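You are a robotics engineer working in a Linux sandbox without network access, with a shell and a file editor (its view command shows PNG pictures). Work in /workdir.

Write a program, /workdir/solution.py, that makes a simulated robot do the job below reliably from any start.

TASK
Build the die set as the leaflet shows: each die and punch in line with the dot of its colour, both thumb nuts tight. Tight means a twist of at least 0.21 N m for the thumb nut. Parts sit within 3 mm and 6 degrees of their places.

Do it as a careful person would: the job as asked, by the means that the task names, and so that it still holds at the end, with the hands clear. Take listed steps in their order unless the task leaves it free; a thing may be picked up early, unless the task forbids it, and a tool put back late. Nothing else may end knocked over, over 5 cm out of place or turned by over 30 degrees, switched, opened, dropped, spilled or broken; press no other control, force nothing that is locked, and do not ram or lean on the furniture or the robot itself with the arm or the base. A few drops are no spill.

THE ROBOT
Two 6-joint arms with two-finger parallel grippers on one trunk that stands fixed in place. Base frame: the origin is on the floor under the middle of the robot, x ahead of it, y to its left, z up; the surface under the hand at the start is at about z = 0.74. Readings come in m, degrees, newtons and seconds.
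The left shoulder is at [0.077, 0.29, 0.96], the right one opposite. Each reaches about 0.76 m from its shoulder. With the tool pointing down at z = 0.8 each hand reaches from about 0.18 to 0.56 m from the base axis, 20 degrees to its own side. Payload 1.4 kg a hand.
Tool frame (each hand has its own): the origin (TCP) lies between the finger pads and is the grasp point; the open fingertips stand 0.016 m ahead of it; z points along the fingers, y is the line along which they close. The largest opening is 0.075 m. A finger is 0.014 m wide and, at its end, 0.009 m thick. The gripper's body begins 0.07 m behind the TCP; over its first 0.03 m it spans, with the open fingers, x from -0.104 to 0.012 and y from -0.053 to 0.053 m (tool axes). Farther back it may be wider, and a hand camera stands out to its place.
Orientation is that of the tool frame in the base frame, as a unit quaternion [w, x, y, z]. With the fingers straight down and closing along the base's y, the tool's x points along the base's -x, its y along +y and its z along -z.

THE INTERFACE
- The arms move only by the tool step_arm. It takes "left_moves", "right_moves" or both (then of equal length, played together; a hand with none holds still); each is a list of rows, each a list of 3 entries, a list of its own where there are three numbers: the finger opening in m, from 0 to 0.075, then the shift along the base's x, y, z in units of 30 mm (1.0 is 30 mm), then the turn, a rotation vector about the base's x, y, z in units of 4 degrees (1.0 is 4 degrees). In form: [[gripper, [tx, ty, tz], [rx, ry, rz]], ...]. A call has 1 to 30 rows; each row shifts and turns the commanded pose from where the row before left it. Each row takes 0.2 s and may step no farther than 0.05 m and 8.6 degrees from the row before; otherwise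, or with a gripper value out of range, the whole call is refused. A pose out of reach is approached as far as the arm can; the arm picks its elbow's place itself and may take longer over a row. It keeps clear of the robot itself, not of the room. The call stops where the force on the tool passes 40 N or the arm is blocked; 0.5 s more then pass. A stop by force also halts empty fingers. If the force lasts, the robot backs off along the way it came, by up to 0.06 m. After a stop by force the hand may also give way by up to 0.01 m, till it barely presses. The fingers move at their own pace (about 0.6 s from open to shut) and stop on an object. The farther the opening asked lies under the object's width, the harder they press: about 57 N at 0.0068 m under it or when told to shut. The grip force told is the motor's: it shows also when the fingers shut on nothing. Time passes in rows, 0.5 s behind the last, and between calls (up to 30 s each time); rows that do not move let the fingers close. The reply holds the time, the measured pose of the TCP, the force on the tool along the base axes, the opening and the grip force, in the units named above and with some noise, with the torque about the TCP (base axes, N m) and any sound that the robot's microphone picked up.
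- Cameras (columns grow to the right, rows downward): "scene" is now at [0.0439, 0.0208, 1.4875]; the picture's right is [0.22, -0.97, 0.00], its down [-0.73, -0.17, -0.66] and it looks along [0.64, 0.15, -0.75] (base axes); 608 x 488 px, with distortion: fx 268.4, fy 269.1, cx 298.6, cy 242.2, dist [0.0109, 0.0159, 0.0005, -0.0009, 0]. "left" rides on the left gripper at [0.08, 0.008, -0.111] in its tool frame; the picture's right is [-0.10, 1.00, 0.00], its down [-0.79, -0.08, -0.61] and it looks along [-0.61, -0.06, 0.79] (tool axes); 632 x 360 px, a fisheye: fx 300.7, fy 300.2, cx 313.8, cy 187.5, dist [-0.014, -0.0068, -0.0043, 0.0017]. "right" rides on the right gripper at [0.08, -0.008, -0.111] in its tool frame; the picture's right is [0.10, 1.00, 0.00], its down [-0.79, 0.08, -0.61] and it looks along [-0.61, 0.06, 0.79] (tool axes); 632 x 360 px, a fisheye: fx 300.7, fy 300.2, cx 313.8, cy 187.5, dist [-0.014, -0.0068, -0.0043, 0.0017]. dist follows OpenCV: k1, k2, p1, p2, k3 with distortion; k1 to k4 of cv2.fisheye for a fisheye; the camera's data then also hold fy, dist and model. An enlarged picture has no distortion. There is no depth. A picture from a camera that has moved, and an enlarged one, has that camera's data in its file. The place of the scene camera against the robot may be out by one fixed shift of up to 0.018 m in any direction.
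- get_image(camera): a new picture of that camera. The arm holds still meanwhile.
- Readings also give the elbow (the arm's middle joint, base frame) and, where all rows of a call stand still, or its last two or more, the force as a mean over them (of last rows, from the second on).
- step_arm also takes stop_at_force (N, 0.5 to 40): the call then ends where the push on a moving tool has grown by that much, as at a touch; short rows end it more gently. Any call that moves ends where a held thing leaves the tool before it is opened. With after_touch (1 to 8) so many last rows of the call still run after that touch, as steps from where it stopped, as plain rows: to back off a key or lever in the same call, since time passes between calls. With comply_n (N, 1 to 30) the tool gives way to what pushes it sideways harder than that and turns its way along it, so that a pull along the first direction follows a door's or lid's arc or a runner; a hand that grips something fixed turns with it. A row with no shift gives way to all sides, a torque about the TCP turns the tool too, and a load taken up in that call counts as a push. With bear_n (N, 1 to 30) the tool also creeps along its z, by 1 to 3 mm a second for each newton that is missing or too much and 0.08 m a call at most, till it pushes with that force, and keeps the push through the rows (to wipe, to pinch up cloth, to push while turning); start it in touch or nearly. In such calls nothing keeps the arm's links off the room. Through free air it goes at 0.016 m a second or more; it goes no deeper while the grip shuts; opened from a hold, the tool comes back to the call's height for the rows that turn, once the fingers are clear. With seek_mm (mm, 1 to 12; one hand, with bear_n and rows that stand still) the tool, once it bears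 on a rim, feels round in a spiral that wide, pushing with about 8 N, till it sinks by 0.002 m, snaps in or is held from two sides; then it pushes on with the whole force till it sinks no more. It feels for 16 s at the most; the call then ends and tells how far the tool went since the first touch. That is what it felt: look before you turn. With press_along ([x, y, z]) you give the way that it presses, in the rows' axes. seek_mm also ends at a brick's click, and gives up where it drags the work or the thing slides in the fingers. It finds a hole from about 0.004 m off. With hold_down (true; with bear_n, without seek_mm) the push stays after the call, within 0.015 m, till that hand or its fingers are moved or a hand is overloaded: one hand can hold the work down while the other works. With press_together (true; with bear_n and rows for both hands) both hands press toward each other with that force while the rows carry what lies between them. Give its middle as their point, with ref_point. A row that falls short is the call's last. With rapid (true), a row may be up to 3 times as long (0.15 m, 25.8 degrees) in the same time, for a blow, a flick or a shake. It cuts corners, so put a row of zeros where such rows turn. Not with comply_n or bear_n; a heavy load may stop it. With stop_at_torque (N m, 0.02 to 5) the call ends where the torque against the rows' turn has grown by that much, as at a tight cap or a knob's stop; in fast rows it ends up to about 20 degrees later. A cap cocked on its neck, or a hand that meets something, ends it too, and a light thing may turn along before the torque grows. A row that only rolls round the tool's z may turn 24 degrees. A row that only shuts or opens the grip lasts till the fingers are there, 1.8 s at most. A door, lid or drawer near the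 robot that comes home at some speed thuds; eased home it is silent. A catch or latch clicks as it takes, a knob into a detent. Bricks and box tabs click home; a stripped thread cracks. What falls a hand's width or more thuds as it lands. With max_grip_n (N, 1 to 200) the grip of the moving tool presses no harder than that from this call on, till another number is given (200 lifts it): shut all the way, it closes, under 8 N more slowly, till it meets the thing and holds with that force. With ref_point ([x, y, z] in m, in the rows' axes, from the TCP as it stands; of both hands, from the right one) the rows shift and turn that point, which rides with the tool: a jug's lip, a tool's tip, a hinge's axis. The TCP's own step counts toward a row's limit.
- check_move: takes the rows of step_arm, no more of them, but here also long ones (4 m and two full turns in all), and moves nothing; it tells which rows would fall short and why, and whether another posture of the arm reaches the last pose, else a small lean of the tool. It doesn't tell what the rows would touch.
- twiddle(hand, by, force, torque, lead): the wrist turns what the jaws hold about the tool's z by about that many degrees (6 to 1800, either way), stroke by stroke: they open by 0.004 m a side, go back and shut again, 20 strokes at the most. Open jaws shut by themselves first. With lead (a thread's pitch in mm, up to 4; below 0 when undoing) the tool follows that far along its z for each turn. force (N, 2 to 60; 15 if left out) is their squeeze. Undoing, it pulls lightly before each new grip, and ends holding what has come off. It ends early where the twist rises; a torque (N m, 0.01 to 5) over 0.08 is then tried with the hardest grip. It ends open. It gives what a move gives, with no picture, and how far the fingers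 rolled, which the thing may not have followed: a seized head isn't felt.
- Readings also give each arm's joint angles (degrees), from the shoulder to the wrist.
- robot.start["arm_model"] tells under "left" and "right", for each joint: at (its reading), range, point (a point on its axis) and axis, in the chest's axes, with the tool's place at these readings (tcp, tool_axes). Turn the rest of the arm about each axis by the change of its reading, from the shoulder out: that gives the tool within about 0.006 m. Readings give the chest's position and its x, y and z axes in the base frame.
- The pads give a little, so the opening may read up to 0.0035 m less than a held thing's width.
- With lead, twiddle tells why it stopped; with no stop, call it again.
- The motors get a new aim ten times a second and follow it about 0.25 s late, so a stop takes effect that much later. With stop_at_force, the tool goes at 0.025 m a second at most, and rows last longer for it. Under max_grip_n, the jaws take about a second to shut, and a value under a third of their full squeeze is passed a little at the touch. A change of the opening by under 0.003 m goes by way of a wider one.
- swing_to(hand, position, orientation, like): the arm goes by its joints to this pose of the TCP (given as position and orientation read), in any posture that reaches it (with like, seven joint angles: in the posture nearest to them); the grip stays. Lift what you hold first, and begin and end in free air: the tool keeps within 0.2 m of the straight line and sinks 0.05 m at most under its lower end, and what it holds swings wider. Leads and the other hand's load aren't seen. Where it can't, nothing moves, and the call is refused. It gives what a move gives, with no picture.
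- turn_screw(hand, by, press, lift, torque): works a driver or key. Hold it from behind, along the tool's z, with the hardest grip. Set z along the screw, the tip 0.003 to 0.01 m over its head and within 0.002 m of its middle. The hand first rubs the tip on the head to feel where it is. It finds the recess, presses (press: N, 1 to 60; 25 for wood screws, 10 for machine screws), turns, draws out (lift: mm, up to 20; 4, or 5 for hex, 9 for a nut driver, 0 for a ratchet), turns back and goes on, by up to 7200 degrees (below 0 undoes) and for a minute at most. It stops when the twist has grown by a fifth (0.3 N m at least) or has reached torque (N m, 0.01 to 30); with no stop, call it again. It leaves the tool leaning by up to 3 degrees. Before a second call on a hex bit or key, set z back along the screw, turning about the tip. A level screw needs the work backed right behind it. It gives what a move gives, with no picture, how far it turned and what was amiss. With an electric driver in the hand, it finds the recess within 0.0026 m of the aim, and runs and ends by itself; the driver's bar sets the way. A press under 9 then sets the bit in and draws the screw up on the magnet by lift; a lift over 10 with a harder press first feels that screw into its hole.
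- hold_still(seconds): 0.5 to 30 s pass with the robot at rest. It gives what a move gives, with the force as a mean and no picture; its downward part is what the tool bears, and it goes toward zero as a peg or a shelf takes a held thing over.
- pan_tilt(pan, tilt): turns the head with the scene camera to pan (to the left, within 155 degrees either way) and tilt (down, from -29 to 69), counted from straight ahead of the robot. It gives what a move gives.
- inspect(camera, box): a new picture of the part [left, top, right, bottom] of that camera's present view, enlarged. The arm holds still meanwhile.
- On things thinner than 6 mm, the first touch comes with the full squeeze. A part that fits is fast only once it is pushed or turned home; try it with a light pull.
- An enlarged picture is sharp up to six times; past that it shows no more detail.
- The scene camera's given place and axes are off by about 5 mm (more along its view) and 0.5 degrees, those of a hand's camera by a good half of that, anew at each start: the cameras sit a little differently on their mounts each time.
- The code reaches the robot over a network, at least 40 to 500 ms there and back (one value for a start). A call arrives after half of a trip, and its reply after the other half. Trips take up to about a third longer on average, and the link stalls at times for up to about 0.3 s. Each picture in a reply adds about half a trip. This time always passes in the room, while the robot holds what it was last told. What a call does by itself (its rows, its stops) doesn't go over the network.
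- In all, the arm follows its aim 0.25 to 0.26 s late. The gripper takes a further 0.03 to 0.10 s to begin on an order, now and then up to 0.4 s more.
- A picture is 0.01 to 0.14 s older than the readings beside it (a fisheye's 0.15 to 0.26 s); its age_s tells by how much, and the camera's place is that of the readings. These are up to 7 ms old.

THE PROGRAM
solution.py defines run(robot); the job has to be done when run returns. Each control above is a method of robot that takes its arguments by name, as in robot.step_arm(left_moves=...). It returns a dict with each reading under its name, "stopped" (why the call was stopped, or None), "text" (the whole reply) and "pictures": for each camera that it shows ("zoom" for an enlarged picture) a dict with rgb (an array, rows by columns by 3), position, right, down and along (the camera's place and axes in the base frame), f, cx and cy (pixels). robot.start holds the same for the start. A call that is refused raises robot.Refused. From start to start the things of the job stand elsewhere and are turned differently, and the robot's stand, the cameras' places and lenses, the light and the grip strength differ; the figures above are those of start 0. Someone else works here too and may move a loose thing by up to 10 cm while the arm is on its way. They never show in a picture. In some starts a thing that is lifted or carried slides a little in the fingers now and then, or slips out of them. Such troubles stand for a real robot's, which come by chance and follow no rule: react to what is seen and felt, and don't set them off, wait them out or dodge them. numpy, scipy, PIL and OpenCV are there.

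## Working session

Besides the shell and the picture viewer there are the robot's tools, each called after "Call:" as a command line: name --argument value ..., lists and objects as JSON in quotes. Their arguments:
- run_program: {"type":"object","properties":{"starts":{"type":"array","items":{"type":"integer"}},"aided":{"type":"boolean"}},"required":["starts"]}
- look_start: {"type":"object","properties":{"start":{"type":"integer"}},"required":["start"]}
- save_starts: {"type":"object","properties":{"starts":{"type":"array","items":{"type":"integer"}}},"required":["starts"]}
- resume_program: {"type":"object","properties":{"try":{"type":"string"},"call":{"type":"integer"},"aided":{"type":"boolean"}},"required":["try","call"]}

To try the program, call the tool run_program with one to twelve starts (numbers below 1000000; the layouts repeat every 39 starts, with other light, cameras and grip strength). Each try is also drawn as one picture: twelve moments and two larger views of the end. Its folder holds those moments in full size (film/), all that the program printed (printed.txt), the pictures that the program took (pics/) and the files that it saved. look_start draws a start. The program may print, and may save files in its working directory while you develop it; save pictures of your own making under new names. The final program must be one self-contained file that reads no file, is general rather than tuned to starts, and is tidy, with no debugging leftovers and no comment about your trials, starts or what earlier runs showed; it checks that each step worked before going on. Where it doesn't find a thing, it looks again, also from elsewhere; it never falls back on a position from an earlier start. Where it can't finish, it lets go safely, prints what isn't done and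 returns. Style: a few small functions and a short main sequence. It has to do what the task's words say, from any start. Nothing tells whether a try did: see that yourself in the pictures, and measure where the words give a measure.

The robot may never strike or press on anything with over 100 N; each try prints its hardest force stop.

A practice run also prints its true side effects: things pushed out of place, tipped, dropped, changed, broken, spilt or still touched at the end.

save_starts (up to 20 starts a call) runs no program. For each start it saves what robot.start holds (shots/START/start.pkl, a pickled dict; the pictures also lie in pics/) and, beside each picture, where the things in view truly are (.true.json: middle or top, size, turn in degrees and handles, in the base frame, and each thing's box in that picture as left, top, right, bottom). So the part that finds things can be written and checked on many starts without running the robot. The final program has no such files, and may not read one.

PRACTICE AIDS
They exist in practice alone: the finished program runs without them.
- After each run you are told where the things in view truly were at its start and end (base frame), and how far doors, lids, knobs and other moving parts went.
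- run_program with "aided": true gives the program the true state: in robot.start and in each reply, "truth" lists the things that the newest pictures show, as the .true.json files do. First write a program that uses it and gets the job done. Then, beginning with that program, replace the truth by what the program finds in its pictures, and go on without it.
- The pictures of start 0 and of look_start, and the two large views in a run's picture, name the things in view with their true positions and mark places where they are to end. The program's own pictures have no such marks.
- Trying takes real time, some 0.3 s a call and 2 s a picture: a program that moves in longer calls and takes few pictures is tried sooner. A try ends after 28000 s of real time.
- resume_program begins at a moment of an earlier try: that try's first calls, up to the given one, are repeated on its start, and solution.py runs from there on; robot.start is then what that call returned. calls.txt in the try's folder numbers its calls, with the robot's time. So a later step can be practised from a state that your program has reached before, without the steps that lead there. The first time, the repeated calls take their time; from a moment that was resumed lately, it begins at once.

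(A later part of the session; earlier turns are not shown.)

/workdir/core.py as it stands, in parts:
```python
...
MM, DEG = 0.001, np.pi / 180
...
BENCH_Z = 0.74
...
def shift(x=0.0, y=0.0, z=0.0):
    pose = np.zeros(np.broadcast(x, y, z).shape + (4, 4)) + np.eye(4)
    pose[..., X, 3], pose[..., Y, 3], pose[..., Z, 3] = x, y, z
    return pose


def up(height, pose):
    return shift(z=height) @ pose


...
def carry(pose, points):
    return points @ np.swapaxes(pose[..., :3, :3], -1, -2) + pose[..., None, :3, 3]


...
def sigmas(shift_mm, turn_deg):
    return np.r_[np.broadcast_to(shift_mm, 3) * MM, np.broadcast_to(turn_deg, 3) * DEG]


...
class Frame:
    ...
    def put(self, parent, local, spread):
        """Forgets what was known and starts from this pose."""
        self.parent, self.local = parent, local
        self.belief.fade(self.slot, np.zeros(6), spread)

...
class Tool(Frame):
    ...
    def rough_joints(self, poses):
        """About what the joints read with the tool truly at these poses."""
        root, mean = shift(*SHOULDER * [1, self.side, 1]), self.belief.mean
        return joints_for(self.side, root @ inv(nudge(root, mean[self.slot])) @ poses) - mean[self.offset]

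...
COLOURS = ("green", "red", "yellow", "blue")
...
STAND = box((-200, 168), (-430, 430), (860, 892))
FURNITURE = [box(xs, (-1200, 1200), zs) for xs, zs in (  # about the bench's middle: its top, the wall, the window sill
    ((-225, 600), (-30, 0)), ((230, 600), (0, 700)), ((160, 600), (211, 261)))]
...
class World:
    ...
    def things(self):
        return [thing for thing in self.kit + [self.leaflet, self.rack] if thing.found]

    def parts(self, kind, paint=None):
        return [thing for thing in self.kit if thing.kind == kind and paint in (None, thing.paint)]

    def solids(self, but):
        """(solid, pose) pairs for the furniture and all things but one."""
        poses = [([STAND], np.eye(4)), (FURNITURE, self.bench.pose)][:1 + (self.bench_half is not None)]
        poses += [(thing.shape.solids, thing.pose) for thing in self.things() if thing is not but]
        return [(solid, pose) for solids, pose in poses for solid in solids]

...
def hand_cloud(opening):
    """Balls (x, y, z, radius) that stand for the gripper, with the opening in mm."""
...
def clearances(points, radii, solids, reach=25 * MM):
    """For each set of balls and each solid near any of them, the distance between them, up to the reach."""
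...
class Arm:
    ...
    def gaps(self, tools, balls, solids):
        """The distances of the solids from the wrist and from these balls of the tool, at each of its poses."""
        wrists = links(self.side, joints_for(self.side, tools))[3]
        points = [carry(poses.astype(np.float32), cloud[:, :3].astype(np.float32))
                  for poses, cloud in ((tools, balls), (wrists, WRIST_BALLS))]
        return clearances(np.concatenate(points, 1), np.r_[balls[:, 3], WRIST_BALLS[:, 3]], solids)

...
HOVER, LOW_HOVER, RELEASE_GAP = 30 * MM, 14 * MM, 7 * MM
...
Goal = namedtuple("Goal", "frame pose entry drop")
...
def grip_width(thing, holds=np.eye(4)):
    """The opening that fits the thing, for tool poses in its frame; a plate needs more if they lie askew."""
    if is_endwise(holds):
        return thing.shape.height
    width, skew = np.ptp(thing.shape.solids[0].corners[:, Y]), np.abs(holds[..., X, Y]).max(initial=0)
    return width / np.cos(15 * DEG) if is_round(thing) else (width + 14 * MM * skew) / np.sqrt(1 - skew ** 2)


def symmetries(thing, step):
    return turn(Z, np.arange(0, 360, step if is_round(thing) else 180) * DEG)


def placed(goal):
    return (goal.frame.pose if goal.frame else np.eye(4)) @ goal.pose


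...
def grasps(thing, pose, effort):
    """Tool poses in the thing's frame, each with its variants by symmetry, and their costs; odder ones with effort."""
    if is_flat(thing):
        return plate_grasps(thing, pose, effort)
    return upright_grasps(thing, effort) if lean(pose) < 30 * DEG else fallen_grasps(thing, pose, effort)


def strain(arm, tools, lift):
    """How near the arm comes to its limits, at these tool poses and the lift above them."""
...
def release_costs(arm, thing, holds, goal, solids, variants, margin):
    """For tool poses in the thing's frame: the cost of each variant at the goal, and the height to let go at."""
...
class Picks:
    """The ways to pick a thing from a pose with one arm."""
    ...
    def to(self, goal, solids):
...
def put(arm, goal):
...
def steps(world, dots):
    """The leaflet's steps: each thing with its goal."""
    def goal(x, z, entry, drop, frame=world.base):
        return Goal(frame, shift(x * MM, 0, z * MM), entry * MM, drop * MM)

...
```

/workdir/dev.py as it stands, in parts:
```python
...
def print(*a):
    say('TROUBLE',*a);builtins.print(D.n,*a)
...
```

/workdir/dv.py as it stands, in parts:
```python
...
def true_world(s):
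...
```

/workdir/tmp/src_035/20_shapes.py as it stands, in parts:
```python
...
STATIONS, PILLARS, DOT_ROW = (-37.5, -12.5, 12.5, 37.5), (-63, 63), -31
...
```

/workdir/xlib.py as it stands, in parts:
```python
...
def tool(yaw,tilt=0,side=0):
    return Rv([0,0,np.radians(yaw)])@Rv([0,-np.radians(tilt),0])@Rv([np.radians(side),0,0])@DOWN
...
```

```bash
cd /workdir; cat dev.py; cat t_why.py; sed -n 1,172p src/10_geometry.py
```

```text
exec(open('/workdir/devlib.py').read())
np.set_printoptions(precision=1,suppress=True,linewidth=220)
G=globals();D=type('D',(),dict(n=0,t=0,world=None,log=open('dev.log','w',buffering=1),depth=0,rob=None,last=None,truth={},cpu=0))
os.makedirs('snap',exist_ok=True)
import builtins
def say(*a): builtins.print(f'{D.n:4d} {D.t:6.1f}'+' '*D.depth,*a,file=D.log)
class Rec:
    def __init__(s,robot): s.robot=robot;s.start=robot.start;s.Refused=robot.Refused
    def __getattr__(s,n):
        def f(**k):
            r=getattr(s.robot,n)(**k);D.n+=1;D.t=r.get('t',D.t)
            for a in r.get('truth',()): D.truth.setdefault(a['name'],{})[D.n]=D.truth.get(a['name'],{}).get(D.n,[])+[a]
            if 'left_position' in r: D.last=r
            if r.get('stopped') or 'sound' in r['text'].lower() or 'heard' in r['text'].lower(): say('!!',n,r['stopped'],[l for l in r['text'].split('\n') if not l.startswith(('left','right','chest','head','t:'))])
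            with open('calls.pkl','ab') as fh: pickle.dump((D.n,n,k,{a:b for a,b in r.items() if a!='pictures'}),fh)
            return r
        return f
def snap(name,obj): dump(G,obj,f'snap/{name}.pkl',D.rob,[('lens',a.lens['rgb']) for a in D.world.arms])
def wrap(owner,name,before=None,after=None):
    f=G[name] if owner is None else getattr(owner,name)
    def g(*a,**k):
        c=before(*a,**k) if before else None;D.depth+=1
        try: r=f(*a,**k)
        finally: D.depth-=1
        if after: after(c,r,*a,**k)
        return r
    G.__setitem__(name,g) if owner is None else setattr(owner,name,g)
def tw(t): return np.r_[t[:3]/MM,t[3:]/DEG]
def _view(c,v,arm,*a,**k): snap(f'{D.n:04d}',(D.world,arm.name,v.focal,v.centre))
wrap(Arm,'view',after=_view)
def _fit(c,f,w,view,thing,bodies=None,**k):
    if bodies is None and (f.pose is not None): D.fits.append(f'{f.score:.2f}')
D.fits=[]
wrap(World,'fit',after=_fit)
def _ob0(w,view,thing,*a,**k): D.fits=[];return thing.seen_from(view.camera.parent)[0]
def _ob(c,r,w,view,thing,*a,**k):
    if not D.fits: return
    p=thing.seen_from(view.camera.parent)[0];s=''
    if view.camera.parent: s=f'sd{np.sqrt(np.diag(thing.doubt(view.camera.parent)))[:3]/MM}'
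    say('see' if r else 'MISS',thing,'/'.join(D.fits),'d',tw(gap(p,c)),s,f'f{view.focal:.0f}')
wrap(World,'observe',_ob0,_ob)
wrap(World,'search',after=lambda c,r,w,v,t:say('search',t,r,t.pose[:3,3]/MM,f'L{lean(t.pose)/DEG:.0f}',t.parent))
def _sl(c,r,arm,pose,*a,**k): say('slide',f'{norm(c)/MM:.1f}','miss',tw(gap(pose,arm.tool.pose)),'F',D.last[arm.name+'_force'])
wrap(Arm,'slide',lambda arm,pose,*a,**k:gap(pose,arm.tool.pose)[:3],_sl)
wrap(Arm,'travel',after=lambda c,r,arm,q:say('travel',arm.name,q/DEG,'miss',(q-arm.tool.q)/DEG))
wrap(Arm,'grip',after=lambda c,r,arm,o:say('grip',f'{o/MM:.1f} -> {arm.width/MM:.1f}',D.last[arm.name+'_gripper_force']))
wrap(Arm,'see_fingers',after=lambda c,r,arm:say('fingers',r,tw(arm.world.belief.mean[arm.camera.slot])))
def _pk(arm,t,g,o): say('PICK',t,arm.name,f'tilt {np.degrees(np.arcsin(-g[2,0])):.0f} roll {np.degrees(np.arcsin(g[2,1])):.0f}',g[:3,3]/MM,'SCANT'*(o==SCANT))
wrap(None,'pick',_pk,lambda c,r,arm,t,g,o:say('hold',tw(gap(t.seen_from(arm.tool)[0],inv(g)))))
wrap(None,'put',lambda arm,g:(say('PUT',arm.held,g.frame,g.pose[:3,3]/MM),arm.held)[1],lambda t,r,arm,g:say('result',t,(inv(placed(g))@t.pose)[:3,3]/MM,f'L{lean(inv(placed(g))@t.pose)/DEG:.1f}'))
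wrap(None,'next_move',lambda *a,**k:_time.process_time(),lambda c,r,*a,**k:say(f'plan cost {r.cost:.1f} {_time.process_time()-c:.1f}s'))
wrap(None,'plan_release',after=lambda c,r,arm,g:say(f'release {r[1]/MM:.1f}'))
wrap(None,'look_at_work',after=lambda c,r,arm,g:say('over',(inv(placed(g)@turn(Z,heading(inv(placed(g))@arm.held.pose)*0))@arm.held.pose)[:3,3]/MM,f'entry {g.entry/MM:.0f} L{lean(inv(placed(g))@arm.held.pose)/DEG:.1f}'))
def begin(robot):
    """a fresh world, or the one saved at the moment named in /workdir/resume.txt"""
    rob=D.rob=Rec(robot)
    if robot.start.get('t',0)>0:
        run,n=[l.split() for l in open('/workdir/resume.txt') if l.split()[0].split('start')[1]==os.getcwd().split('start')[-1]][0];D.n=int(n)
        D.world,state=load(G,f'/workdir/runs/{run}/snap/cp{int(n):04d}.pkl',rob)
        for a in D.world.arms: vars(a.tool).setdefault('load',NO_LOAD)
        rob.start=dict(robot.start,pictures={'scene':dict(rgb=np.zeros((488,608,3),np.uint8),**state.pop('scene'))},)
        return rob,D.world,state
    D.world=World();D.world.arms=[Arm(rob,D.world,h) for h in SIDES]
    return rob,D.world,None
def checkpoint(**state):
    p=D.rob.start['pictures']['scene'];say('CHECKPOINT',D.n)
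    snap(f'cp{D.n:04d}',(D.world,dict(state,scene={k:p[k] for k in('f','cx','cy')})))
def guarded(f):
    def run(robot):
        try: f(robot)
        except Exception as e:
            say(traceback.format_exc());builtins.print('EXC',D.n,repr(e)[:200])
        builtins.print('cpu',round(_time.process_time()))
    return run
def print(*a):
    say('TROUBLE',*a);builtins.print(D.n,*a)
def job(robot,upto=99):
    rob,w,st=begin(robot)
    if st is None:
        dots=survey(rob,w);say(dots)
        for arm in w.arms[::-1]: get_bearings(arm)
        st=dict(dots=dots)
    D.dots=st['dots']
    for t in w.kit: vars(t).setdefault('tight',False);vars(t).setdefault('goal',None)
    try: assemble(rob,w,D.dots)
    except Trouble as e: print('STOP',e)
    checkpoint(dots=D.dots);stand_clear(w)
    builtins.print('undone',[str(t) for t in w.kit[2:] if not t.fitted],[t.tight for t in w.parts('nut')])
    return rob,w
_install,_tighten=install,tighten
def install(robot,w,t,g,**k):
    t.goal=g
    if not t.fitted or k:
        if hasattr(D,'dots') and not k: checkpoint(dots=D.dots)
        _install(robot,w,t,g,**k)
def tighten(robot,w,t,to_the_end=True):
    if not t.tight and (to_the_end or over_seat(t)>2*MM):
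        if hasattr(D,'dots'): checkpoint(dots=D.dots)
        _tighten(robot,w,t,to_the_end)
def _sw(c,r,arm,poses,stride,free=True,**k):
    if k: say('sweep',len(poses),k,r,'J6',D.last[arm.name+'_joint angles'][-1],'F',D.last[arm.name+'_force'],'T',D.last[arm.name+'_wrist_torque'],D.last[arm.name+'_gripper_force'])
wrap(Arm,'sweep',after=_sw)
wrap(None,'turn_nut',after=lambda c,r,arm,nut,h,p,*a:say('NUT',arm.name,len(h)*5,f'gap {over_seat(nut)/MM:.1f}',r))
def _ez(c,r,arm,p,s):
    if c[1:-1].min(initial=1)<5*MM and c.min()<min(c[0],c[-1])-.5*MM or r[0] is not p: say(f'leeway {c.min()/MM:.1f} room {r[1].min()/MM:.1f} ends {c[0]/MM:.1f} {c[-1]/MM:.1f} bent',np.abs(r[0]-p).max(0)/DEG)
wrap(Arm,'eased',lambda arm,p,s:arm.room(p,s),_ez)
from dv import *
def why(w,t,effort=1,spare=PICK_GAP):
    names=[('stand',STAND,np.eye(4))]+[(n,f,w.bench.pose) for n,f in zip(('bench','wall','sill'),FURNITURE)]+[(str(o),so,o.pose) for o in w.things() if o is not t for so in o.shape.solids if not(o.kind in('die',) and t.kind!='die')]
    for arm in w.arms:
        V,own=grasps(t,t.pose,effort);T=(t.pose@V);lift=lift_for(w,t,t.pose);st=strain(arm,T,lift);ok=np.argwhere(np.isfinite(st))
        if not len(ok): continue
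        Ts=T[ok[:,0],ok[:,1]];B=hand_cloud(round((grip_width(t)+spare)/MM))
        G=np.array([np.minimum(arm.gaps(Ts,B,[(so,p)]).min(1),arm.gaps(up(lift,Ts),B,[(so,p)]).min(1)) for n,so,p in names]);best=np.argsort(-G.min(0))[:6]
        P=Picks(arm,t,t.pose,[(so,p) for n,so,p in names],effort,spare)
        print(t,t.pose[:3,3],arm.name,'r',round(norm(t.pose[:2,3]-SHOULDER[:2]*[1,arm.side]),3),len(ok),'holder',(inv(w.holder.pose)@t.pose)[:2,3],'picks',P.costs.round(1)[:6],P.best().cost)
        for b in best: 
            g=V[ok[b,0],0];print('    tilt',round(np.degrees(np.arcsin(-g[2,0]))),'roll',round(np.degrees(np.arcsin(g[2,1]))),'q',(arm.tool.rough_joints(Ts[b])/DEG).round(),[(names[k][0],round(G[k,b]*1000)) for k in np.argsort(G[:,b])[:3]])
if __name__=='__main__':
    for a in sys.argv[1:]:
        s,name,i=a.split(':');w=true_world(int(s));why(w,[t for t in w.kit if name in str(t)][int(i)])
"""Builds the die set: dies, spacers, stripper plate, springs, punch plate, punches, top plate, nuts.

One Kalman filter holds the poses of all things together with the errors of both arms and all
cameras. Pictures correct it by fitting the edges of simple shapes. Every part is picked and
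fitted under the eye of the hand camera, and checked before the next one is begun.
"""
from collections import namedtuple
from contextlib import contextmanager
from copy import copy
from functools import cache, cached_property
from itertools import permutations, product

import cv2
import numpy as np
from numpy.linalg import inv, norm
from scipy.ndimage import minimum_filter1d
from scipy.spatial import ConvexHull
from scipy.spatial.transform import Rotation

MM, DEG = 0.001, np.pi / 180
X, Y, Z = 0, 1, 2
BENCH_Z = 0.74


class Trouble(Exception):
    """A step did not work."""


@contextmanager
def survived():
    """Reports a trouble and goes on behind the block."""
    try:
        yield
    except Trouble as trouble:
        print(trouble)


# ---------------------------------------------------------------- poses (4 x 4, or stacks of them)

def shift(x=0.0, y=0.0, z=0.0):
    pose = np.zeros(np.broadcast(x, y, z).shape + (4, 4)) + np.eye(4)
    pose[..., X, 3], pose[..., Y, 3], pose[..., Z, 3] = x, y, z
    return pose


def up(height, pose):
    return shift(z=height) @ pose


def turn(axis, angle):
    pose = np.zeros(np.shape(angle) + (4, 4)) + np.eye(4)
    i, j = (axis + 1) % 3, (axis + 2) % 3
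    pose[..., i, i] = pose[..., j, j] = np.cos(angle)
    pose[..., j, i], pose[..., i, j] = np.sin(angle), -np.sin(angle)
    return pose


def make_pose(position, rotation):
    pose = shift(*position)
    pose[:3, :3] = rotation.as_matrix()
    return pose


def nudge(pose, twist):
    """The pose shifted by twist[:3] and turned about its own origin by twist[3:]."""
    moved = shift(*(pose[:3, 3] + twist[:3]))
    moved[:3, :3] = cv2.Rodrigues(np.asarray(twist[3:], float))[0] @ pose[:3, :3]
    return moved


def gap(goal, pose):
    """The twist that nudges the pose to the goal."""
    spin = Rotation.from_matrix(goal[:3, :3] @ pose[:3, :3].T).as_rotvec()
    return np.r_[goal[:3, 3] - pose[:3, 3], spin]


def carry(pose, points):
    return points @ np.swapaxes(pose[..., :3, :3], -1, -2) + pose[..., None, :3, 3]


def lever(arm):
    """Maps a body's twist about one point to its twist about the point that far from it."""
    matrix = np.eye(6)
    matrix[:3, 3:] = [[0, arm[2], -arm[1]], [-arm[2], 0, arm[0]], [arm[1], -arm[0], 0]]
    return matrix


def axes(pose):
    """Maps a twist in the pose's own axes to its parent's axes."""
    matrix = np.zeros((6, 6))
    matrix[:3, :3] = matrix[3:, 3:] = pose[:3, :3]
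    return matrix


def heading(pose):
    return np.arctan2(pose[..., Y, X], pose[..., X, X])


def lean(pose):
    """The angle between the pose's z and its parent's."""
    return np.arccos(np.clip(pose[..., Z, Z], -1, 1))


def sigmas(shift_mm, turn_deg):
    return np.r_[np.broadcast_to(shift_mm, 3) * MM, np.broadcast_to(turn_deg, 3) * DEG]


# ---------------------------------------------------------------- kinematics

SIDES = {"left": 1, "right": -1}
# The elbow is kept bent: a straight arm follows badly and misjudges forces.
JOINT_RANGE = np.array([[-148, 173], [-88, 118], [29, 175], [-88, 88], [2, 178], [-118, 118]]) * DEG
SHOULDER, SHOULDER_OUT = np.array([0.06, 0.3, 0.96]), 0.02
UPPER_ARM, FOREARM, FOREARM_BEND, WRIST = 0.264, 0.2522, 13.761 * DEG, 0.074
FLANGE_TO_TCP = shift(0.044, 0, 0.1663)


def links(side, q):
    """The frames of the six joints and of the tool."""
    q = np.moveaxis(q, -1, 0)
    frames = [shift(*SHOULDER * [1, side, 1]) @ turn(Z, -side * q[0])]
    for step in (shift(x=SHOULDER_OUT) @ turn(Y, q[1]),
                 shift(z=UPPER_ARM) @ turn(Y, q[2] - FOREARM_BEND),
                 shift(z=FOREARM) @ turn(Y, q[3] + FOREARM_BEND),
                 shift(z=WRIST) @ turn(X, side * (np.pi / 2 - q[4])),
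                 turn(Z, -side * q[5]),
                 FLANGE_TO_TCP):
        frames.append(frames[-1] @ step)
    return frames


def joint_twists(side, frames):
    """The tool's twist for each joint's turning, as columns."""
    spins = np.array([frame[:3, axis] * sign for frame, axis, sign
                      in zip(frames, (Z, Y, Y, Y, X, Z), (-side, 1, 1, 1, -side, -side))])
    arms = frames[-1][:3, 3] - np.array([frame[:3, 3] for frame in frames[:6]])
    return np.c_[np.cross(spins, arms), spins].T


def joints_for(side, tool, least_bend=FOREARM_BEND):
    """Joint angles for a tool pose; one that is out of reach is approached till the elbow has its least bend."""
    wrist = (tool @ inv(FLANGE_TO_TCP))[..., :3, 3] - SHOULDER * [1, side, 1]
    azimuth = np.arctan2(wrist[..., Y], wrist[..., X])
    hand = turn(Z, -azimuth) @ tool
    pitch = np.arctan2(hand[..., X, Z], hand[..., Z, Z]) % (2 * np.pi)
    out = np.hypot(wrist[..., X], wrist[..., Y]) - SHOULDER_OUT - WRIST * np.sin(pitch)
    up = wrist[..., Z] - WRIST * np.cos(pitch)
    stretch = (out ** 2 + up ** 2 - UPPER_ARM ** 2 - FOREARM ** 2) / (2 * UPPER_ARM * FOREARM)
    elbow = np.arccos(np.clip(stretch, -1, np.cos(least_bend - FOREARM_BEND)))
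    lift = np.arctan2(out, up) - np.arctan2(FOREARM * np.sin(elbow), UPPER_ARM + FOREARM * np.cos(elbow))
    q = [-side * azimuth, lift, elbow + FOREARM_BEND, pitch - lift - elbow - FOREARM_BEND,
         np.pi / 2 + side * np.arcsin(np.clip(hand[..., Y, Z], -1, 1)),
         -side * np.arctan2(hand[..., Y, X], hand[..., Y, Y])]
    return np.stack(q, -1)


def gravity_torques(side, frames):
    """Roughly what the arm's own weight does at each joint, in N m."""
    places = [frame[:3, 3] for frame in frames]
    middles = [(places[1] + places[2]) / 2, (places[2] + places[3]) / 2, (places[3] + places[4]) / 2,
               places[4], places[5] + 0.076 * frames[5][:3, Z]]
    weights = np.outer([1.4, 1.0, 0.45, 0.4, 0.9], [0, 0, -9.81])
    spins = joint_twists(side, frames)[3:].T
    return np.array([np.cross(np.array(middles) - places[j], weights)[max(j - 1, 0):].sum(0) @ spins[j]
                     for j in range(6)])


def load_torques(side, frames, weight, place):
    """What a weight at that place in the tool's frame does at each joint."""
    force = np.array([0, 0, -weight])
    return joint_twists(side, frames).T @ np.r_[force, np.cross(frames[-1][:3, :3] @ place, force)]
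```

```bash
cd /workdir; cat > t_goal.py <<'E'
from dv import *
def named(w,t): return [('stand',STAND,np.eye(4))]+[(n,f,w.bench.pose) for n,f in zip(('bench','wall','sill'),FURNITURE)]+[(f'{o}#{i}',so,o.pose) for o in w.things() if o is not t for i,so in enumerate(o.shape.solids)]
def why_goal(w,t,goal,effort=0,top=8):
    names=[n for n in named(w,t) if n[0] in('stand','sill') or norm(n[2][:2,3]-placed(goal)[:2,3])<.3]
    for arm in w.arms:
        V,own=grasps(t,t.pose,effort);H=V[:,0];H=H[np.abs(H[:,Z,Y])<np.sin(10*DEG)]
        T=placed(goal)@symmetries(t,5)@H[:,None];st=strain(arm,T,goal.entry+15*MM);ok=np.argwhere(np.isfinite(st))
        print(arm.name,len(ok),'of',st.size)
        if not len(ok): continue
        ok=ok[np.random.default_rng(0).permutation(len(ok))[:1500]]
        Ts=T[ok[:,0],ok[:,1]];B=hand_cloud(round((grip_width(t)+RELEASE_GAP)/MM))
        G=np.array([arm.gaps(up(goal.drop,Ts),B,[(so,p)]).min(1) for n,so,p in names]);best=np.argsort(-G.min(0))[:top]
        for b in best:
            g=H[ok[b,0]];print('    tilt',round(np.degrees(np.arcsin(-g[2,0]))),'roll',round(np.degrees(np.arcsin(g[2,1]))),'off',g[0,3].round(4),'spin',ok[b,1]*5,'q',(arm.tool.rough_joints(Ts[b])/DEG).round(),'strain',st[tuple(ok[b])].round(1),[(names[k][0],round(G[k,b]*1000,1)) for k in np.argsort(G[:,b])[:3]])
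def upto(w,n,dots=dict(zip(COLOURS,STATIONS))):
    for i,(t,g) in enumerate(steps(w,dots)):
        t.goal=g
        if i==n: return t,g
        t.put(g.frame,g.pose,sigmas(.3,.3));t.fitted=True
if __name__=='__main__':
    w=true_world(int(sys.argv[1]));t,g=upto(w,int(sys.argv[2]));print(t);why_goal(w,t,g)
E
timeout 250 python t_goal.py 24 1; sed -n 1,165p src/20_shapes.py
```

```text
yellow die
left 1512 of 2592
    tilt 0 roll 0 off -0.004 spin 230 q [  33.    7.  149.   24.   90. -101.] strain 0.9 [('red die#0', np.float64(3.7)), ('silver base#2', np.float64(4.2)), ('silver base#0', np.float64(5.5))]
    tilt 0 roll 0 off -0.004 spin 235 q [ 34.   8. 148.  24.  90. -95.] strain 0.8 [('red die#0', np.float64(2.1)), ('silver base#0', np.float64(5.5)), ('red die#1', np.float64(5.5))]
    tilt 42 roll 0 off -0.0034 spin 60 q [ 45.  15. 143.  33. 131. 107.] strain 1.0 [('red die#0', np.float64(0.8)), ('silver base#4', np.float64(1.1)), ('silver base#3', np.float64(4.4))]
    tilt -10 roll 0 off -0.0025 spin 240 q [ 41.  11. 147.  23. 100. -82.] strain 0.7 [('red die#0', np.float64(0.8)), ('stand', np.float64(1.2)), ('red die#1', np.float64(5.5))]
    tilt 10 roll 0 off -0.0054 spin 230 q [  25.    8.  145.   30.   81. -109.] strain 1.0 [('silver base#3', np.float64(0.6)), ('silver base#4', np.float64(1.7)), ('red die#0', np.float64(2.5))]
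    tilt 42 roll 0 off -0.0034 spin 295 q [  4.  -0. 165.  -6.  53. -56.] strain 1.4 [('red die#0', np.float64(0.4)), ('silver base#4', np.float64(1.3)), ('silver base#3', np.float64(4.4))]
    tilt 48 roll 0 off -0.0047 spin 295 q [ -0.   0. 171. -19.  49. -51.] strain 3.1 [('red die#0', np.float64(0.4)), ('silver base#4', np.float64(2.3)), ('stand', np.float64(4.2))]
    tilt 48 roll 0 off -0.0047 spin 290 q [ -2.   2. 168. -12.  47. -58.] strain 1.9 [('red die#0', np.float64(0.4)), ('silver base#4', np.float64(3.2)), ('silver base#0', np.float64(4.8))]
right 557 of 2592
    tilt 42 roll 0 off -0.0034 spin 60 q [70. 48. 91. -0. 98.  9.] strain 0.4 [('red die#0', np.float64(0.8)), ('silver base#4', np.float64(1.1)), ('silver base#3', np.float64(4.4))]
    tilt 48 roll 0 off -0.0047 spin 55 q [ 71.  46.  99. -12.  99.   8.] strain 0.4 [('red die#0', np.float64(0.4)), ('stand', np.float64(1.1)), ('silver base#4', np.float64(3.7))]
    tilt 42 roll 0 off -0.0034 spin 55 q [ 71.  49.  90.   1. 102.  14.] strain 0.4 [('silver base#4', np.float64(0.2)), ('red die#0', np.float64(1.4)), ('silver base#3', np.float64(4.7))]
    tilt 54 roll 0 off -0.0133 spin 110 q [ 59.  50.  92.  -3.  51. -36.] strain 0.5 [('red die#0', np.float64(0.2)), ('silver base#3', np.float64(0.3)), ('silver base#4', np.float64(2.3))]
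    tilt 35 roll 0 off -0.0022 spin 55 q [70. 52. 80. 14. 98. 12.] strain 0.5 [('silver base#4', np.float64(0.1)), ('red die#0', np.float64(1.2)), ('silver base#3', np.float64(1.5))]
    tilt 28 roll 0 off -0.0011 spin 55 q [69. 57. 67. 28. 95.  9.] strain 0.6 [('red die#0', np.float64(-0.3)), ('silver base#3', np.float64(-0.0)), ('stand', np.float64(0.6))]
    tilt 54 roll 0 off -0.0133 spin 100 q [ 61.  48.  99. -14.  59. -26.] strain 0.4 [('red die#0', np.float64(-0.5)), ('silver base#3', np.float64(4.0)), ('red die#1', np.float64(4.7))]
    tilt 54 roll 0 off -0.0133 spin 105 q [ 60.  49.  96.  -9.  55. -31.] strain 0.4 [('red die#0', np.float64(-0.5)), ('silver base#3', np.float64(2.5)), ('silver base#4', np.float64(3.7))]

# ---------------------------------------------------------------- shapes (given in mm)

class Solid:
    """A convex body: its corners, its bounding planes and points on its skin."""

    def __init__(self, corners_mm):
        self.corners = np.array(corners_mm, float) * MM
        self.hull = ConvexHull(self.corners)
        planes = np.unique(self.hull.equations.round(6), axis=0)
        self.planes = np.resize(planes, (max(16, len(planes)), 4))

    def skin(self, spacing):
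        points = []
        for a, b, c in self.corners[self.hull.simplices]:
            steps = int(max(norm(a - b), norm(b - c), norm(c - a)) / spacing) + 1
            u, v = np.array([(i, j) for i in range(steps + 1) for j in range(steps + 1 - i)]).T / steps
            points.append(a + np.outer(u, b - a) + np.outer(v, c - a))
        points = np.vstack([self.corners] + points)
        return points[np.unique((points / spacing).round(), axis=0, return_index=True)[1]]


def box(xs, ys, zs):
    return Solid(list(product(xs, ys, zs)))


def ring(radius, z, x=0, y=0, count=28):
    """Points round a level circle and their tangents."""
    angles = (np.arange(count) + 0.5) * 2 * np.pi / count
    cos, sin = np.cos(angles), np.sin(angles)
    return np.c_[x + radius * cos, y + radius * sin, z + 0 * cos] * MM, np.c_[-sin, cos, 0 * cos]


def line(start, end):
    """Points along a straight edge and their tangents."""
    start, end = np.array(start, float), np.array(end, float)
    count = int(np.clip(norm(end - start) / 3, 6, 30))
    along = (np.arange(count)[:, None] + 0.5) / count
    return (start + along * (end - start)) * MM, np.tile((end - start) / norm(end - start), (count, 1))


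def rim(half_x, half_y, z, corner=7):
    """The four sides of a level rectangle with rounded corners."""
    x, y = half_x - corner, half_y - corner
    return ([line((-x, s * half_y, z), (x, s * half_y, z)) for s in (-1, 1)]
            + [line((s * half_x, -y, z), (s * half_x, y, z)) for s in (-1, 1)])


Drum = namedtuple("Drum", "radius foot top x", defaults=[0])
Bore = namedtuple("Bore", "radius x")


class Shape:
    """The solids and edges of a thing, about the middle of its foot. The first solid bears its paint.

    A profile lists (radius, z) of a turned part, from the top outward and down; its inner corners are edges.
    """

    def __init__(self, solids=(), drums=(), edges=(), painted=None, profiles=(), bores=()):
        self.drums, self.edges = drums, list(edges)
        self.profiles = [(np.array(profile, float), 0) for profile in profiles]
        self.solids = list(solids) + [
            Solid(np.vstack([ring(d.radius, z, d.x, count=12)[0] for z in (d.foot, d.top)]) / MM) for d in drums]
        self.corners = np.vstack([solid.corners for solid in self.solids])
        self.height, self.bevel = self.corners[:, Z].max(), (1.0 if bores else 0.5 if profiles else 0) * MM
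        top = self.height / MM
        self.profiles += [(np.array([(r, 0), (r, top - 1), (r + 1, top), (r + 2, top)]), x) for r, x in bores]
        if painted is None:
            size = np.ptp(self.solids[0].corners, axis=0)
            painted = self.solids[0].skin(size.min() / 4)
            painted = painted[painted[:, Z] > size[Z] - MM] if size[Y] > 50 * MM else painted
        self.painted = np.random.default_rng(0).permutation(painted)[:120]

    @cached_property
    def skin(self):
        return np.vstack([solid.skin(5 * MM) for solid in self.solids])

    def outline(self, eye):
        """Points, tangents and edge numbers of the edges, with the drums' flanks as seen from the eye."""
        edges = list(self.edges)
        for profile, x in self.profiles:
            for before, corner, after in zip(profile, profile[1:], profile[2:]):
                points, tangents = ring(*corner, x, count=14 if x else 28)
                sight = np.c_[(np.cross(tangents, [0, 0, 1]) * (eye - points)).sum(1), eye[Z] - points[:, Z]]
                shown = np.any([sight @ [-dz, dr] > 0 for dr, dz in (corner - before, after - corner)], axis=0)
                edges.append((points[shown], tangents[shown]))
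        for d in self.drums:
            x, y = eye[X] / MM - d.x, eye[Y] / MM
            for side in (-1, 1) if np.hypot(x, y) > 1.5 * d.radius else ():
                angle = np.arctan2(y, x) + side * np.arccos(d.radius / np.hypot(x, y))
                flank = d.x + d.radius * np.cos(angle), d.radius * np.sin(angle)
                edges.append(line((*flank, d.foot + 0.7), (*flank, d.top - 0.7)))
        numbers = np.concatenate([np.full(len(points), i) for i, (points, _) in enumerate(edges)])
        return np.vstack([e[0] for e in edges]), np.vstack([e[1] for e in edges]), numbers


STATIONS, PILLARS, DOT_ROW = (-37.5, -12.5, 12.5, 37.5), (-63, 63), -31
HOLDER_SEATS = list(product((-60, -20, 20, 60), (-22, 22)))
BASE_TOP, STUD_TOP, HOLDER_TOP, RAIL_TOP = 24, 128, 58, 12


def plate(thickness, stations=()):
    return Shape([box((-80, 80), (-21, 21), (0, thickness))], edges=rim(79.6, 20.6, thickness) + rim(80, 21, 0.3),
                 bores=[Bore(6.4, x) for x in PILLARS] + [Bore(4.3, x) for x in stations])


def sleeve(height, radius):
    return Shape(drums=[Drum(radius, 0, height)], edges=[ring(7, height), ring(7, 0)],
                 profiles=[[(0, height), (10.6, height), (11, height - 0.4), (11, 0.3), (10.7, 0)]])


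def leaflet_border(margin):
    """Points that lie the margin outside the leaflet's foot and its lower sides."""
    y = 211 + margin
    return np.vstack([line((-2 - margin, -y, 3), (-2 - margin, y, 3))[0]]
                     + [line((4, side, 13), (58, side, 101))[0] for side in (-y, y)])


SHAPES = {
    "base": Shape([box((-85, 85), (-40, 40), (0, BASE_TOP))],
                  [Drum(r, foot, top, x) for x in PILLARS for r, foot, top in ((6, BASE_TOP, 107), (4, 109, STUD_TOP))],
                  rim(84.5, 39.5, BASE_TOP) + [ring(3, STUD_TOP, x, count=12) for x in PILLARS]
                  + [ring(r, BASE_TOP, x, y, 16) for x in STATIONS for r, y in ((8.4, 0), (6, DOT_ROW))]),
    "holder": Shape([box((-82, 82), (-40, 40), (0, HOLDER_TOP))],
                    edges=rim(81.6, 39.6, HOLDER_TOP) + rim(82, 40, 2)),
    "rack": Shape([box((x - 6, x + 6), (-105, 105), (0, RAIL_TOP)) for x in (-50, 50)],
                  edges=[line((x, -100, z), (x, 100, z)) for x in (-56, -44, 44, 56) for z in (0, RAIL_TOP)]),
    "leaflet": Shape([Solid([(x, y, z) for x, z in ((0, 0), (-2, 3), (154, 259), (200, 0)) for y in (-211, 211)])],
                     edges=[line((-2, -205, 3), (-2, 205, 3))]
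                     + [line((-2, y, 3), (76, y, 131)) for y in (-211, 211)], painted=leaflet_border(9)),
    "die": Shape(drums=[Drum(9.5, 12, 24), Drum(7, 0, 12)], edges=[ring(5, 24, count=20)],
                 profiles=[[(0, 24), (9, 24), (9.5, 23.5), (9.5, 12.2), (7, 12)], [(7, 12), (7, 1), (6.1, 0), (0, 0)]]),
    "punch": Shape(drums=[Drum(7.5, 51, 61), Drum(4, 6, 51), Drum(1.7, 0, 3.5)],
                   profiles=[[(0, 61), (6.45, 61), (7.5, 60), (7.5, 51.1), (4, 51)], [(4, 51), (4, 6), (1.7, 3)],
                             [(1.7, 3), (1.7, 0), (0, 0)]]),
    "spacer": sleeve(16, 11),
    "spring": sleeve(32, 10.7),
    "nut": Shape(drums=[Drum(15, 6, 16), Drum(9.4, 0, 6)], edges=[ring(4.9, 16, count=16)],
                 profiles=[[(0, 16), (14, 16), (15, 15), (15, 6.5), (14, 6)], [(9.4, 6), (9.4, 0.5), (8.9, 0)]]),
    "stripper plate": plate(8, STATIONS),
    "punch plate": plate(10, STATIONS),
    "top plate": plate(12),
}


@cache
def finger(side, opening):
    """How one finger looks in the tool frame, as two solids, for an opening in mm."""
    def section(z, back, front, thickness):
        return [(x, side * (opening / 2 + y), z) for x in (back, front) for y in (0, thickness)]

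    return [Solid(section(16.5, -7, 6.5, 6) + section(-12, -31, 10, 10)),
            Solid(section(-12, -31, 10, 10) + section(-32, -54, 11, 18) + section(-64, -104, 12, 27))]


FINGER_STEPS = [  # the room that a finger takes up, as blocks: x from and to, thickness, z from and to
    (-7, 7, 9, 4, 16.5), (-32, 7.5, 10, -13, 4.5), (-51, 9.5, 18, -33, -13), (-79, 9.5, 24, -42, -33),
    (-96, 10, 26.5, -64, -42)]
PALM = Solid([(x, side * y, z) for x, y in ((10.5, 24), (4, 36), (-13, 49.5), (-77, 49.5), (-97, 28))
              for side in (-1, 1) for z in (-100, -68 if x > -90 else -74)])
SLIDE = box((-76, -12), (-49.5, 49.5), (-70, -63))
FINGER_OUTLINES = Shape([PALM], edges=[
    line(*[(x, side * (37.5 + y), z) for x, y, z in ends]) for side in (-1, 1) for ends in (
        [(4, 0, 16.6), (-5, 0, 16.6)], [(-8, 0, 14.5), (-26, 0, -6.5)], [(6.8, 2.4, 12.5), (10, 4.6, -13)])])
```

```bash
cd /workdir; cat > t_tmp.py <<'E'
from t_goal import *
w=true_world(24)
lay=lambda t,x,y:t.put(None,shift(x,y,BENCH_Z),sigmas(.3,.3))
r,y=w.parts('die','red')[0],w.parts('die','yellow')[0]
r.put(w.base,shift(-.0125,0,.012),sigmas(.3,.3));g=Goal(w.base,shift(.0125,0,.012),.012,.003);t=y
arm=w.arms[0];S=w.solids(t)
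V,own=grasps(t,t.pose,0);H=V[:,0]
c,h=release_costs(arm,t,H,g,S,symmetries(t,5),2*MM)
print(c.min(1))
for i in range(len(H)):
    if abs(H[i][2,0])<.01:
        print(i,H[i][:3,3]*1000)
        for sp in (44,45,46,47,48):
            T=placed(g)@symmetries(t,5)[sp]@H[i]
            for hh in (0,.003,.027):
                B=hand_cloud(26);N=named(w,t);G=[(round(arm.gaps(up(hh,T[None]),B,[(so,p)]).min()*1000,1),n) for n,so,p in N if n=='stand' or norm(p[:2,3]-T[:2,3])<.2]
                sight=np.linspace(arm.camera.local[:3, 3], [14 * MM, 0, -6 * MM], 20)
                sg=clearances(carry(up(hh,T[None]), sight), np.zeros(len(sight)), S, 6 * MM).min()
                print(' ',sp*5,hh,sorted(G)[:3],round(sg*1000,1))
E
timeout 250 python t_tmp.py
```

```text
[  inf   inf   inf   inf   inf   inf   inf   inf   inf   inf   inf   inf   inf 6.421   inf   inf   inf   inf   inf   inf   inf   inf   inf   inf   inf   inf   inf   inf   inf   inf   inf   inf   inf
   inf   inf   inf]
12 [-0.5  0.  31. ]
  220 0 [(np.float64(-2.4), 'silver base#2'), (np.float64(-1.6), 'stand'), (np.float64(-1.5), 'silver base#1')] 6.0
  220 0.003 [(np.float64(-2.6), 'silver base#2'), (np.float64(-1.6), 'stand'), (np.float64(1.5), 'silver base#1')] 6.0
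  220 0.027 [(np.float64(-7.5), 'stand'), (np.float64(4.5), 'silver base#1'), (np.float64(4.5), 'silver base#2')] 6.0
  225 0 [(np.float64(-0.1), 'silver base#2'), (np.float64(1.7), 'red die#0'), (np.float64(1.8), 'stand')] 6.0
  225 0.003 [(np.float64(-0.1), 'silver base#2'), (np.float64(1.7), 'red die#0'), (np.float64(1.8), 'stand')] 6.0
  225 0.027 [(np.float64(-5.0), 'stand'), (np.float64(4.8), 'silver base#2'), (np.float64(7.5), 'silver base#1')] 6.0
  230 0 [(np.float64(0.4), 'red die#0'), (np.float64(2.5), 'silver base#0'), (np.float64(2.7), 'silver base#1')] 6.0
  230 0.003 [(np.float64(0.4), 'red die#0'), (np.float64(3.9), 'silver base#2'), (np.float64(4.2), 'stand')] 6.0
  230 0.027 [(np.float64(-1.8), 'stand'), (np.float64(8.0), 'silver base#2'), (np.float64(12.1), 'silver base#1')] 6.0
  235 0 [(np.float64(-1.4), 'red die#0'), (np.float64(2.5), 'red die#1'), (np.float64(2.5), 'silver base#0')] 6.0
  235 0.003 [(np.float64(-1.4), 'red die#0'), (np.float64(5.5), 'red die#1'), (np.float64(5.5), 'silver base#0')] 6.0
  235 0.027 [(np.float64(2.2), 'stand'), (np.float64(8.0), 'silver base#2'), (np.float64(11.9), 'silver base#3')] 6.0
  240 0 [(np.float64(-3.2), 'red die#0'), (np.float64(2.5), 'red die#1'), (np.float64(2.5), 'silver base#0')] 6.0
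  240 0.003 [(np.float64(-3.2), 'red die#0'), (np.float64(5.5), 'red die#1'), (np.float64(5.5), 'silver base#0')] 6.0
  240 0.027 [(np.float64(6.8), 'stand'), (np.float64(8.6), 'silver base#3'), (np.float64(10.5), 'silver base#4')] 6.0
13 [-4.  0. 31.]
  220 0 [(np.float64(-2.4), 'silver base#2'), (np.float64(-1.4), 'silver base#1'), (np.float64(1.3), 'stand')] 6.0
  220 0.003 [(np.float64(-2.7), 'silver base#2'), (np.float64(1.3), 'stand'), (np.float64(1.5), 'silver base#1')] 6.0
  220 0.027 [(np.float64(-4.7), 'stand'), (np.float64(4.5), 'silver base#1'), (np.float64(4.5), 'silver base#2')] 6.0
  225 0 [(np.float64(-0.5), 'silver base#2'), (np.float64(2.5), 'red die#0'), (np.float64(2.5), 'silver base#0')] 6.0
  225 0.003 [(np.float64(-0.5), 'silver base#2'), (np.float64(2.9), 'silver base#1'), (np.float64(4.4), 'stand')] 6.0
  225 0.027 [(np.float64(-2.4), 'stand'), (np.float64(4.9), 'silver base#2'), (np.float64(7.4), 'silver base#1')] 6.0
  230 0 [(np.float64(2.5), 'red die#0'), (np.float64(2.5), 'silver base#0'), (np.float64(2.7), 'silver base#1')] 6.0
  230 0.003 [(np.float64(3.7), 'red die#0'), (np.float64(4.2), 'silver base#2'), (np.float64(5.5), 'silver base#0')] 6.0
  230 0.027 [(np.float64(0.6), 'stand'), (np.float64(8.0), 'silver base#2'), (np.float64(11.8), 'silver base#1')] 6.0
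  235 0 [(np.float64(2.1), 'red die#0'), (np.float64(2.5), 'silver base#0'), (np.float64(4.5), 'red die#1')] 6.0
  235 0.003 [(np.float64(2.1), 'red die#0'), (np.float64(5.5), 'red die#1'), (np.float64(5.5), 'silver base#0')] 6.0
  235 0.027 [(np.float64(4.4), 'stand'), (np.float64(8.2), 'silver base#2'), (np.float64(8.4), 'silver base#3')] 6.0
  240 0 [(np.float64(0.3), 'red die#0'), (np.float64(2.5), 'silver base#0'), (np.float64(2.7), 'red die#1')] 6.0
  240 0.003 [(np.float64(0.3), 'red die#0'), (np.float64(5.5), 'red die#1'), (np.float64(5.5), 'silver base#0')] 6.0
  240 0.027 [(np.float64(5.6), 'silver base#3'), (np.float64(7.5), 'silver base#4'), (np.float64(8.8), 'stand')] 6.0
14 [ 3.  0. 31.]
  220 0 [(np.float64(-4.4), 'stand'), (np.float64(-3.1), 'silver base#2'), (np.float64(-1.5), 'silver base#1')] 6.0
  220 0.003 [(np.float64(-4.4), 'stand'), (np.float64(-3.1), 'silver base#2'), (np.float64(-0.1), 'red die#0')] 6.0
  220 0.027 [(np.float64(-10.3), 'stand'), (np.float64(4.5), 'silver base#1'), (np.float64(4.5), 'silver base#2')] 6.0
  225 0 [(np.float64(-1.7), 'red die#0'), (np.float64(-0.9), 'stand'), (np.float64(-0.6), 'silver base#2')] 6.0
  225 0.003 [(np.float64(-1.2), 'red die#0'), (np.float64(-0.9), 'stand'), (np.float64(-0.6), 'silver base#2')] 6.0
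  225 0.027 [(np.float64(-7.7), 'stand'), (np.float64(4.9), 'silver base#2'), (np.float64(7.6), 'silver base#1')] 6.0
  230 0 [(np.float64(-3.1), 'red die#0'), (np.float64(1.8), 'stand'), (np.float64(2.2), 'silver base#1')] 6.0
  230 0.003 [(np.float64(-3.1), 'red die#0'), (np.float64(1.8), 'stand'), (np.float64(3.9), 'silver base#2')] 6.0
  230 0.027 [(np.float64(-4.2), 'stand'), (np.float64(7.3), 'silver base#2'), (np.float64(11.7), 'silver base#1')] 6.0
  235 0 [(np.float64(-4.9), 'red die#0'), (np.float64(2.5), 'red die#1'), (np.float64(2.5), 'silver base#0')] 6.0
  235 0.003 [(np.float64(-4.9), 'red die#0'), (np.float64(4.2), 'stand'), (np.float64(5.5), 'red die#1')] 6.0
  235 0.027 [(np.float64(-0.0), 'stand'), (np.float64(8.2), 'silver base#2'), (np.float64(15.4), 'silver base#3')] 6.0
  240 0 [(np.float64(-5.6), 'red die#0'), (np.float64(2.5), 'red die#1'), (np.float64(2.5), 'silver base#0')] 6.0
  240 0.003 [(np.float64(-5.5), 'red die#0'), (np.float64(5.5), 'red die#1'), (np.float64(5.5), 'silver base#0')] 6.0
  240 0.027 [(np.float64(4.9), 'stand'), (np.float64(11.5), 'silver base#2'), (np.float64(12.0), 'silver base#3')] 6.0
```

```bash
cd /workdir; cat > t_tmp.py <<'E'
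from t_goal import *
w=true_world(24)
r,y=w.parts('die','red')[0],w.parts('die','yellow')[0]
r.put(w.base,shift(-.0125,0,.012),sigmas(.3,.3));g=Goal(w.base,shift(.0125,0,.012),.012,.003);t=y
t.put(None,shift(.295,0,BENCH_Z),sigmas(.3,.3))
arm=w.arms[0];S=w.solids(t)
P=Picks(arm,t,t.pose,S);print(P.costs,[ (round(np.degrees(np.arcsin(-h[2,0]))),norm(h[:2,3]).round(4)) for h in P.holds])
c,h=release_costs(arm,t,P.holds,g,S,symmetries(t,5),2*MM);print(c.min(1))
c,h=release_costs(arm,t,P.holds,g,S,symmetries(t,2),2*MM);print(c.min(1))
c,h=release_costs(arm,t,P.holds,g,S,symmetries(t,2),1.2*MM);print(c.min(1))
print(P.to(g,S))
for x in(.0125,-.0125):
  r.put(w.base,shift(-x,0,.012),sigmas(.3,.3));g=Goal(w.base,shift(x,0,.012),.012,.003);S=w.solids(t)
  for arm in w.arms:
    for e in (0,):
        H=grasps(t,t.pose,e)[0][:,0];t0=time.time();c,h=release_costs(arm,t,H,g,S,symmetries(t,2),1.2*MM);print(x,arm.name,e,[(round(np.degrees(np.arcsin(-H[i][2,0]))),c[i].min().round(1),np.isfinite(c[i]).sum()) for i in np.argsort(c.min(1))[:5]],time.time()-t0)
E
timeout 250 python t_tmp.py | sed 's/np.float64//g;s/np.int64//g'
```

```text
[ 0.771  0.805  1.063  1.141  1.626  1.658  2.156  2.212  2.217  2.962  3.667  3.96   3.984  4.016  4.171  4.294  5.156  9.675  9.698 10.178 10.2   17.023 17.046 20.691] [(0, (0.0005)), (10, (0.0019)), (-10, (0.001)), (20, (0.0034)), (28, (0.0046)), (-20, (0.0025)), (0, (0.004)), (35, (0.0057)), (0, (0.003)), (42, (0.0069)), (-30, (0.0041)), (48, (0.0082)), (10, (0.0016)), (10, (0.0054)), (-10, (0.0025)), (-10, (0.0045)), (54, (0.0098)), (20, (0.0069)), (20, (0.0001)), (-20, (0.006)), (-20, (0.001)), (28, (0.0081)), (28, (0.0011)), (-30, (0.0006))]
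[  inf   inf   inf   inf   inf   inf 6.421   inf   inf   inf   inf   inf   inf   inf   inf   inf   inf   inf   inf   inf   inf   inf   inf   inf]
[  inf   inf   inf   inf   inf   inf 6.265   inf   inf   inf   inf   inf   inf   inf   inf   inf   inf   inf   inf   inf   inf   inf   inf   inf]
[   inf    inf    inf    inf    inf    inf  6.265    inf    inf    inf    inf    inf    inf 10.488    inf    inf    inf    inf    inf    inf    inf    inf    inf    inf]
Move(cost=(8.63475998016522), arm=<core.Arm object at 0x7f5c12954440>, grasp=array([[-0.643, -0.766,  0.   , -0.003],
       [-0.766,  0.643,  0.   , -0.003],
       [-0.   ,  0.   , -1.   ,  0.031],
       [ 0.   ,  0.   ,  0.   ,  1.   ]]), leeway=Leeway(gap=0.012, hover=0.03), goal=Goal(frame=<core.Thing object at 0x7f5c12954980>, pose=array([[1.   , 0.   , 0.   , 0.013],
       [0.   , 1.   , 0.   , 0.   ],
       [0.   , 0.   , 1.   , 0.012],
       [0.   , 0.   , 0.   , 1.   ]]), entry=0.012, drop=0.003))
0.0125 left 0 [(0, (6.3), (3)), (10, (10.5), (1)), (-45, (inf), (0)), (-45, (inf), (0)), (-30, (inf), (0))] 1.9704616069793701
0.0125 right 0 [(-45, (inf), (0)), (-45, (inf), (0)), (-45, (inf), (0)), (-30, (inf), (0)), (-30, (inf), (0))] 0.9333295822143555
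-0.0125 left 0 [(-10, (8.3), (10)), (-45, (inf), (0)), (-45, (inf), (0)), (-45, (inf), (0)), (-30, (inf), (0))] 2.107755661010742
-0.0125 right 0 [(-45, (inf), (0)), (-45, (inf), (0)), (-45, (inf), (0)), (-30, (inf), (0)), (-30, (inf), (0))] 1.0442814826965332
```

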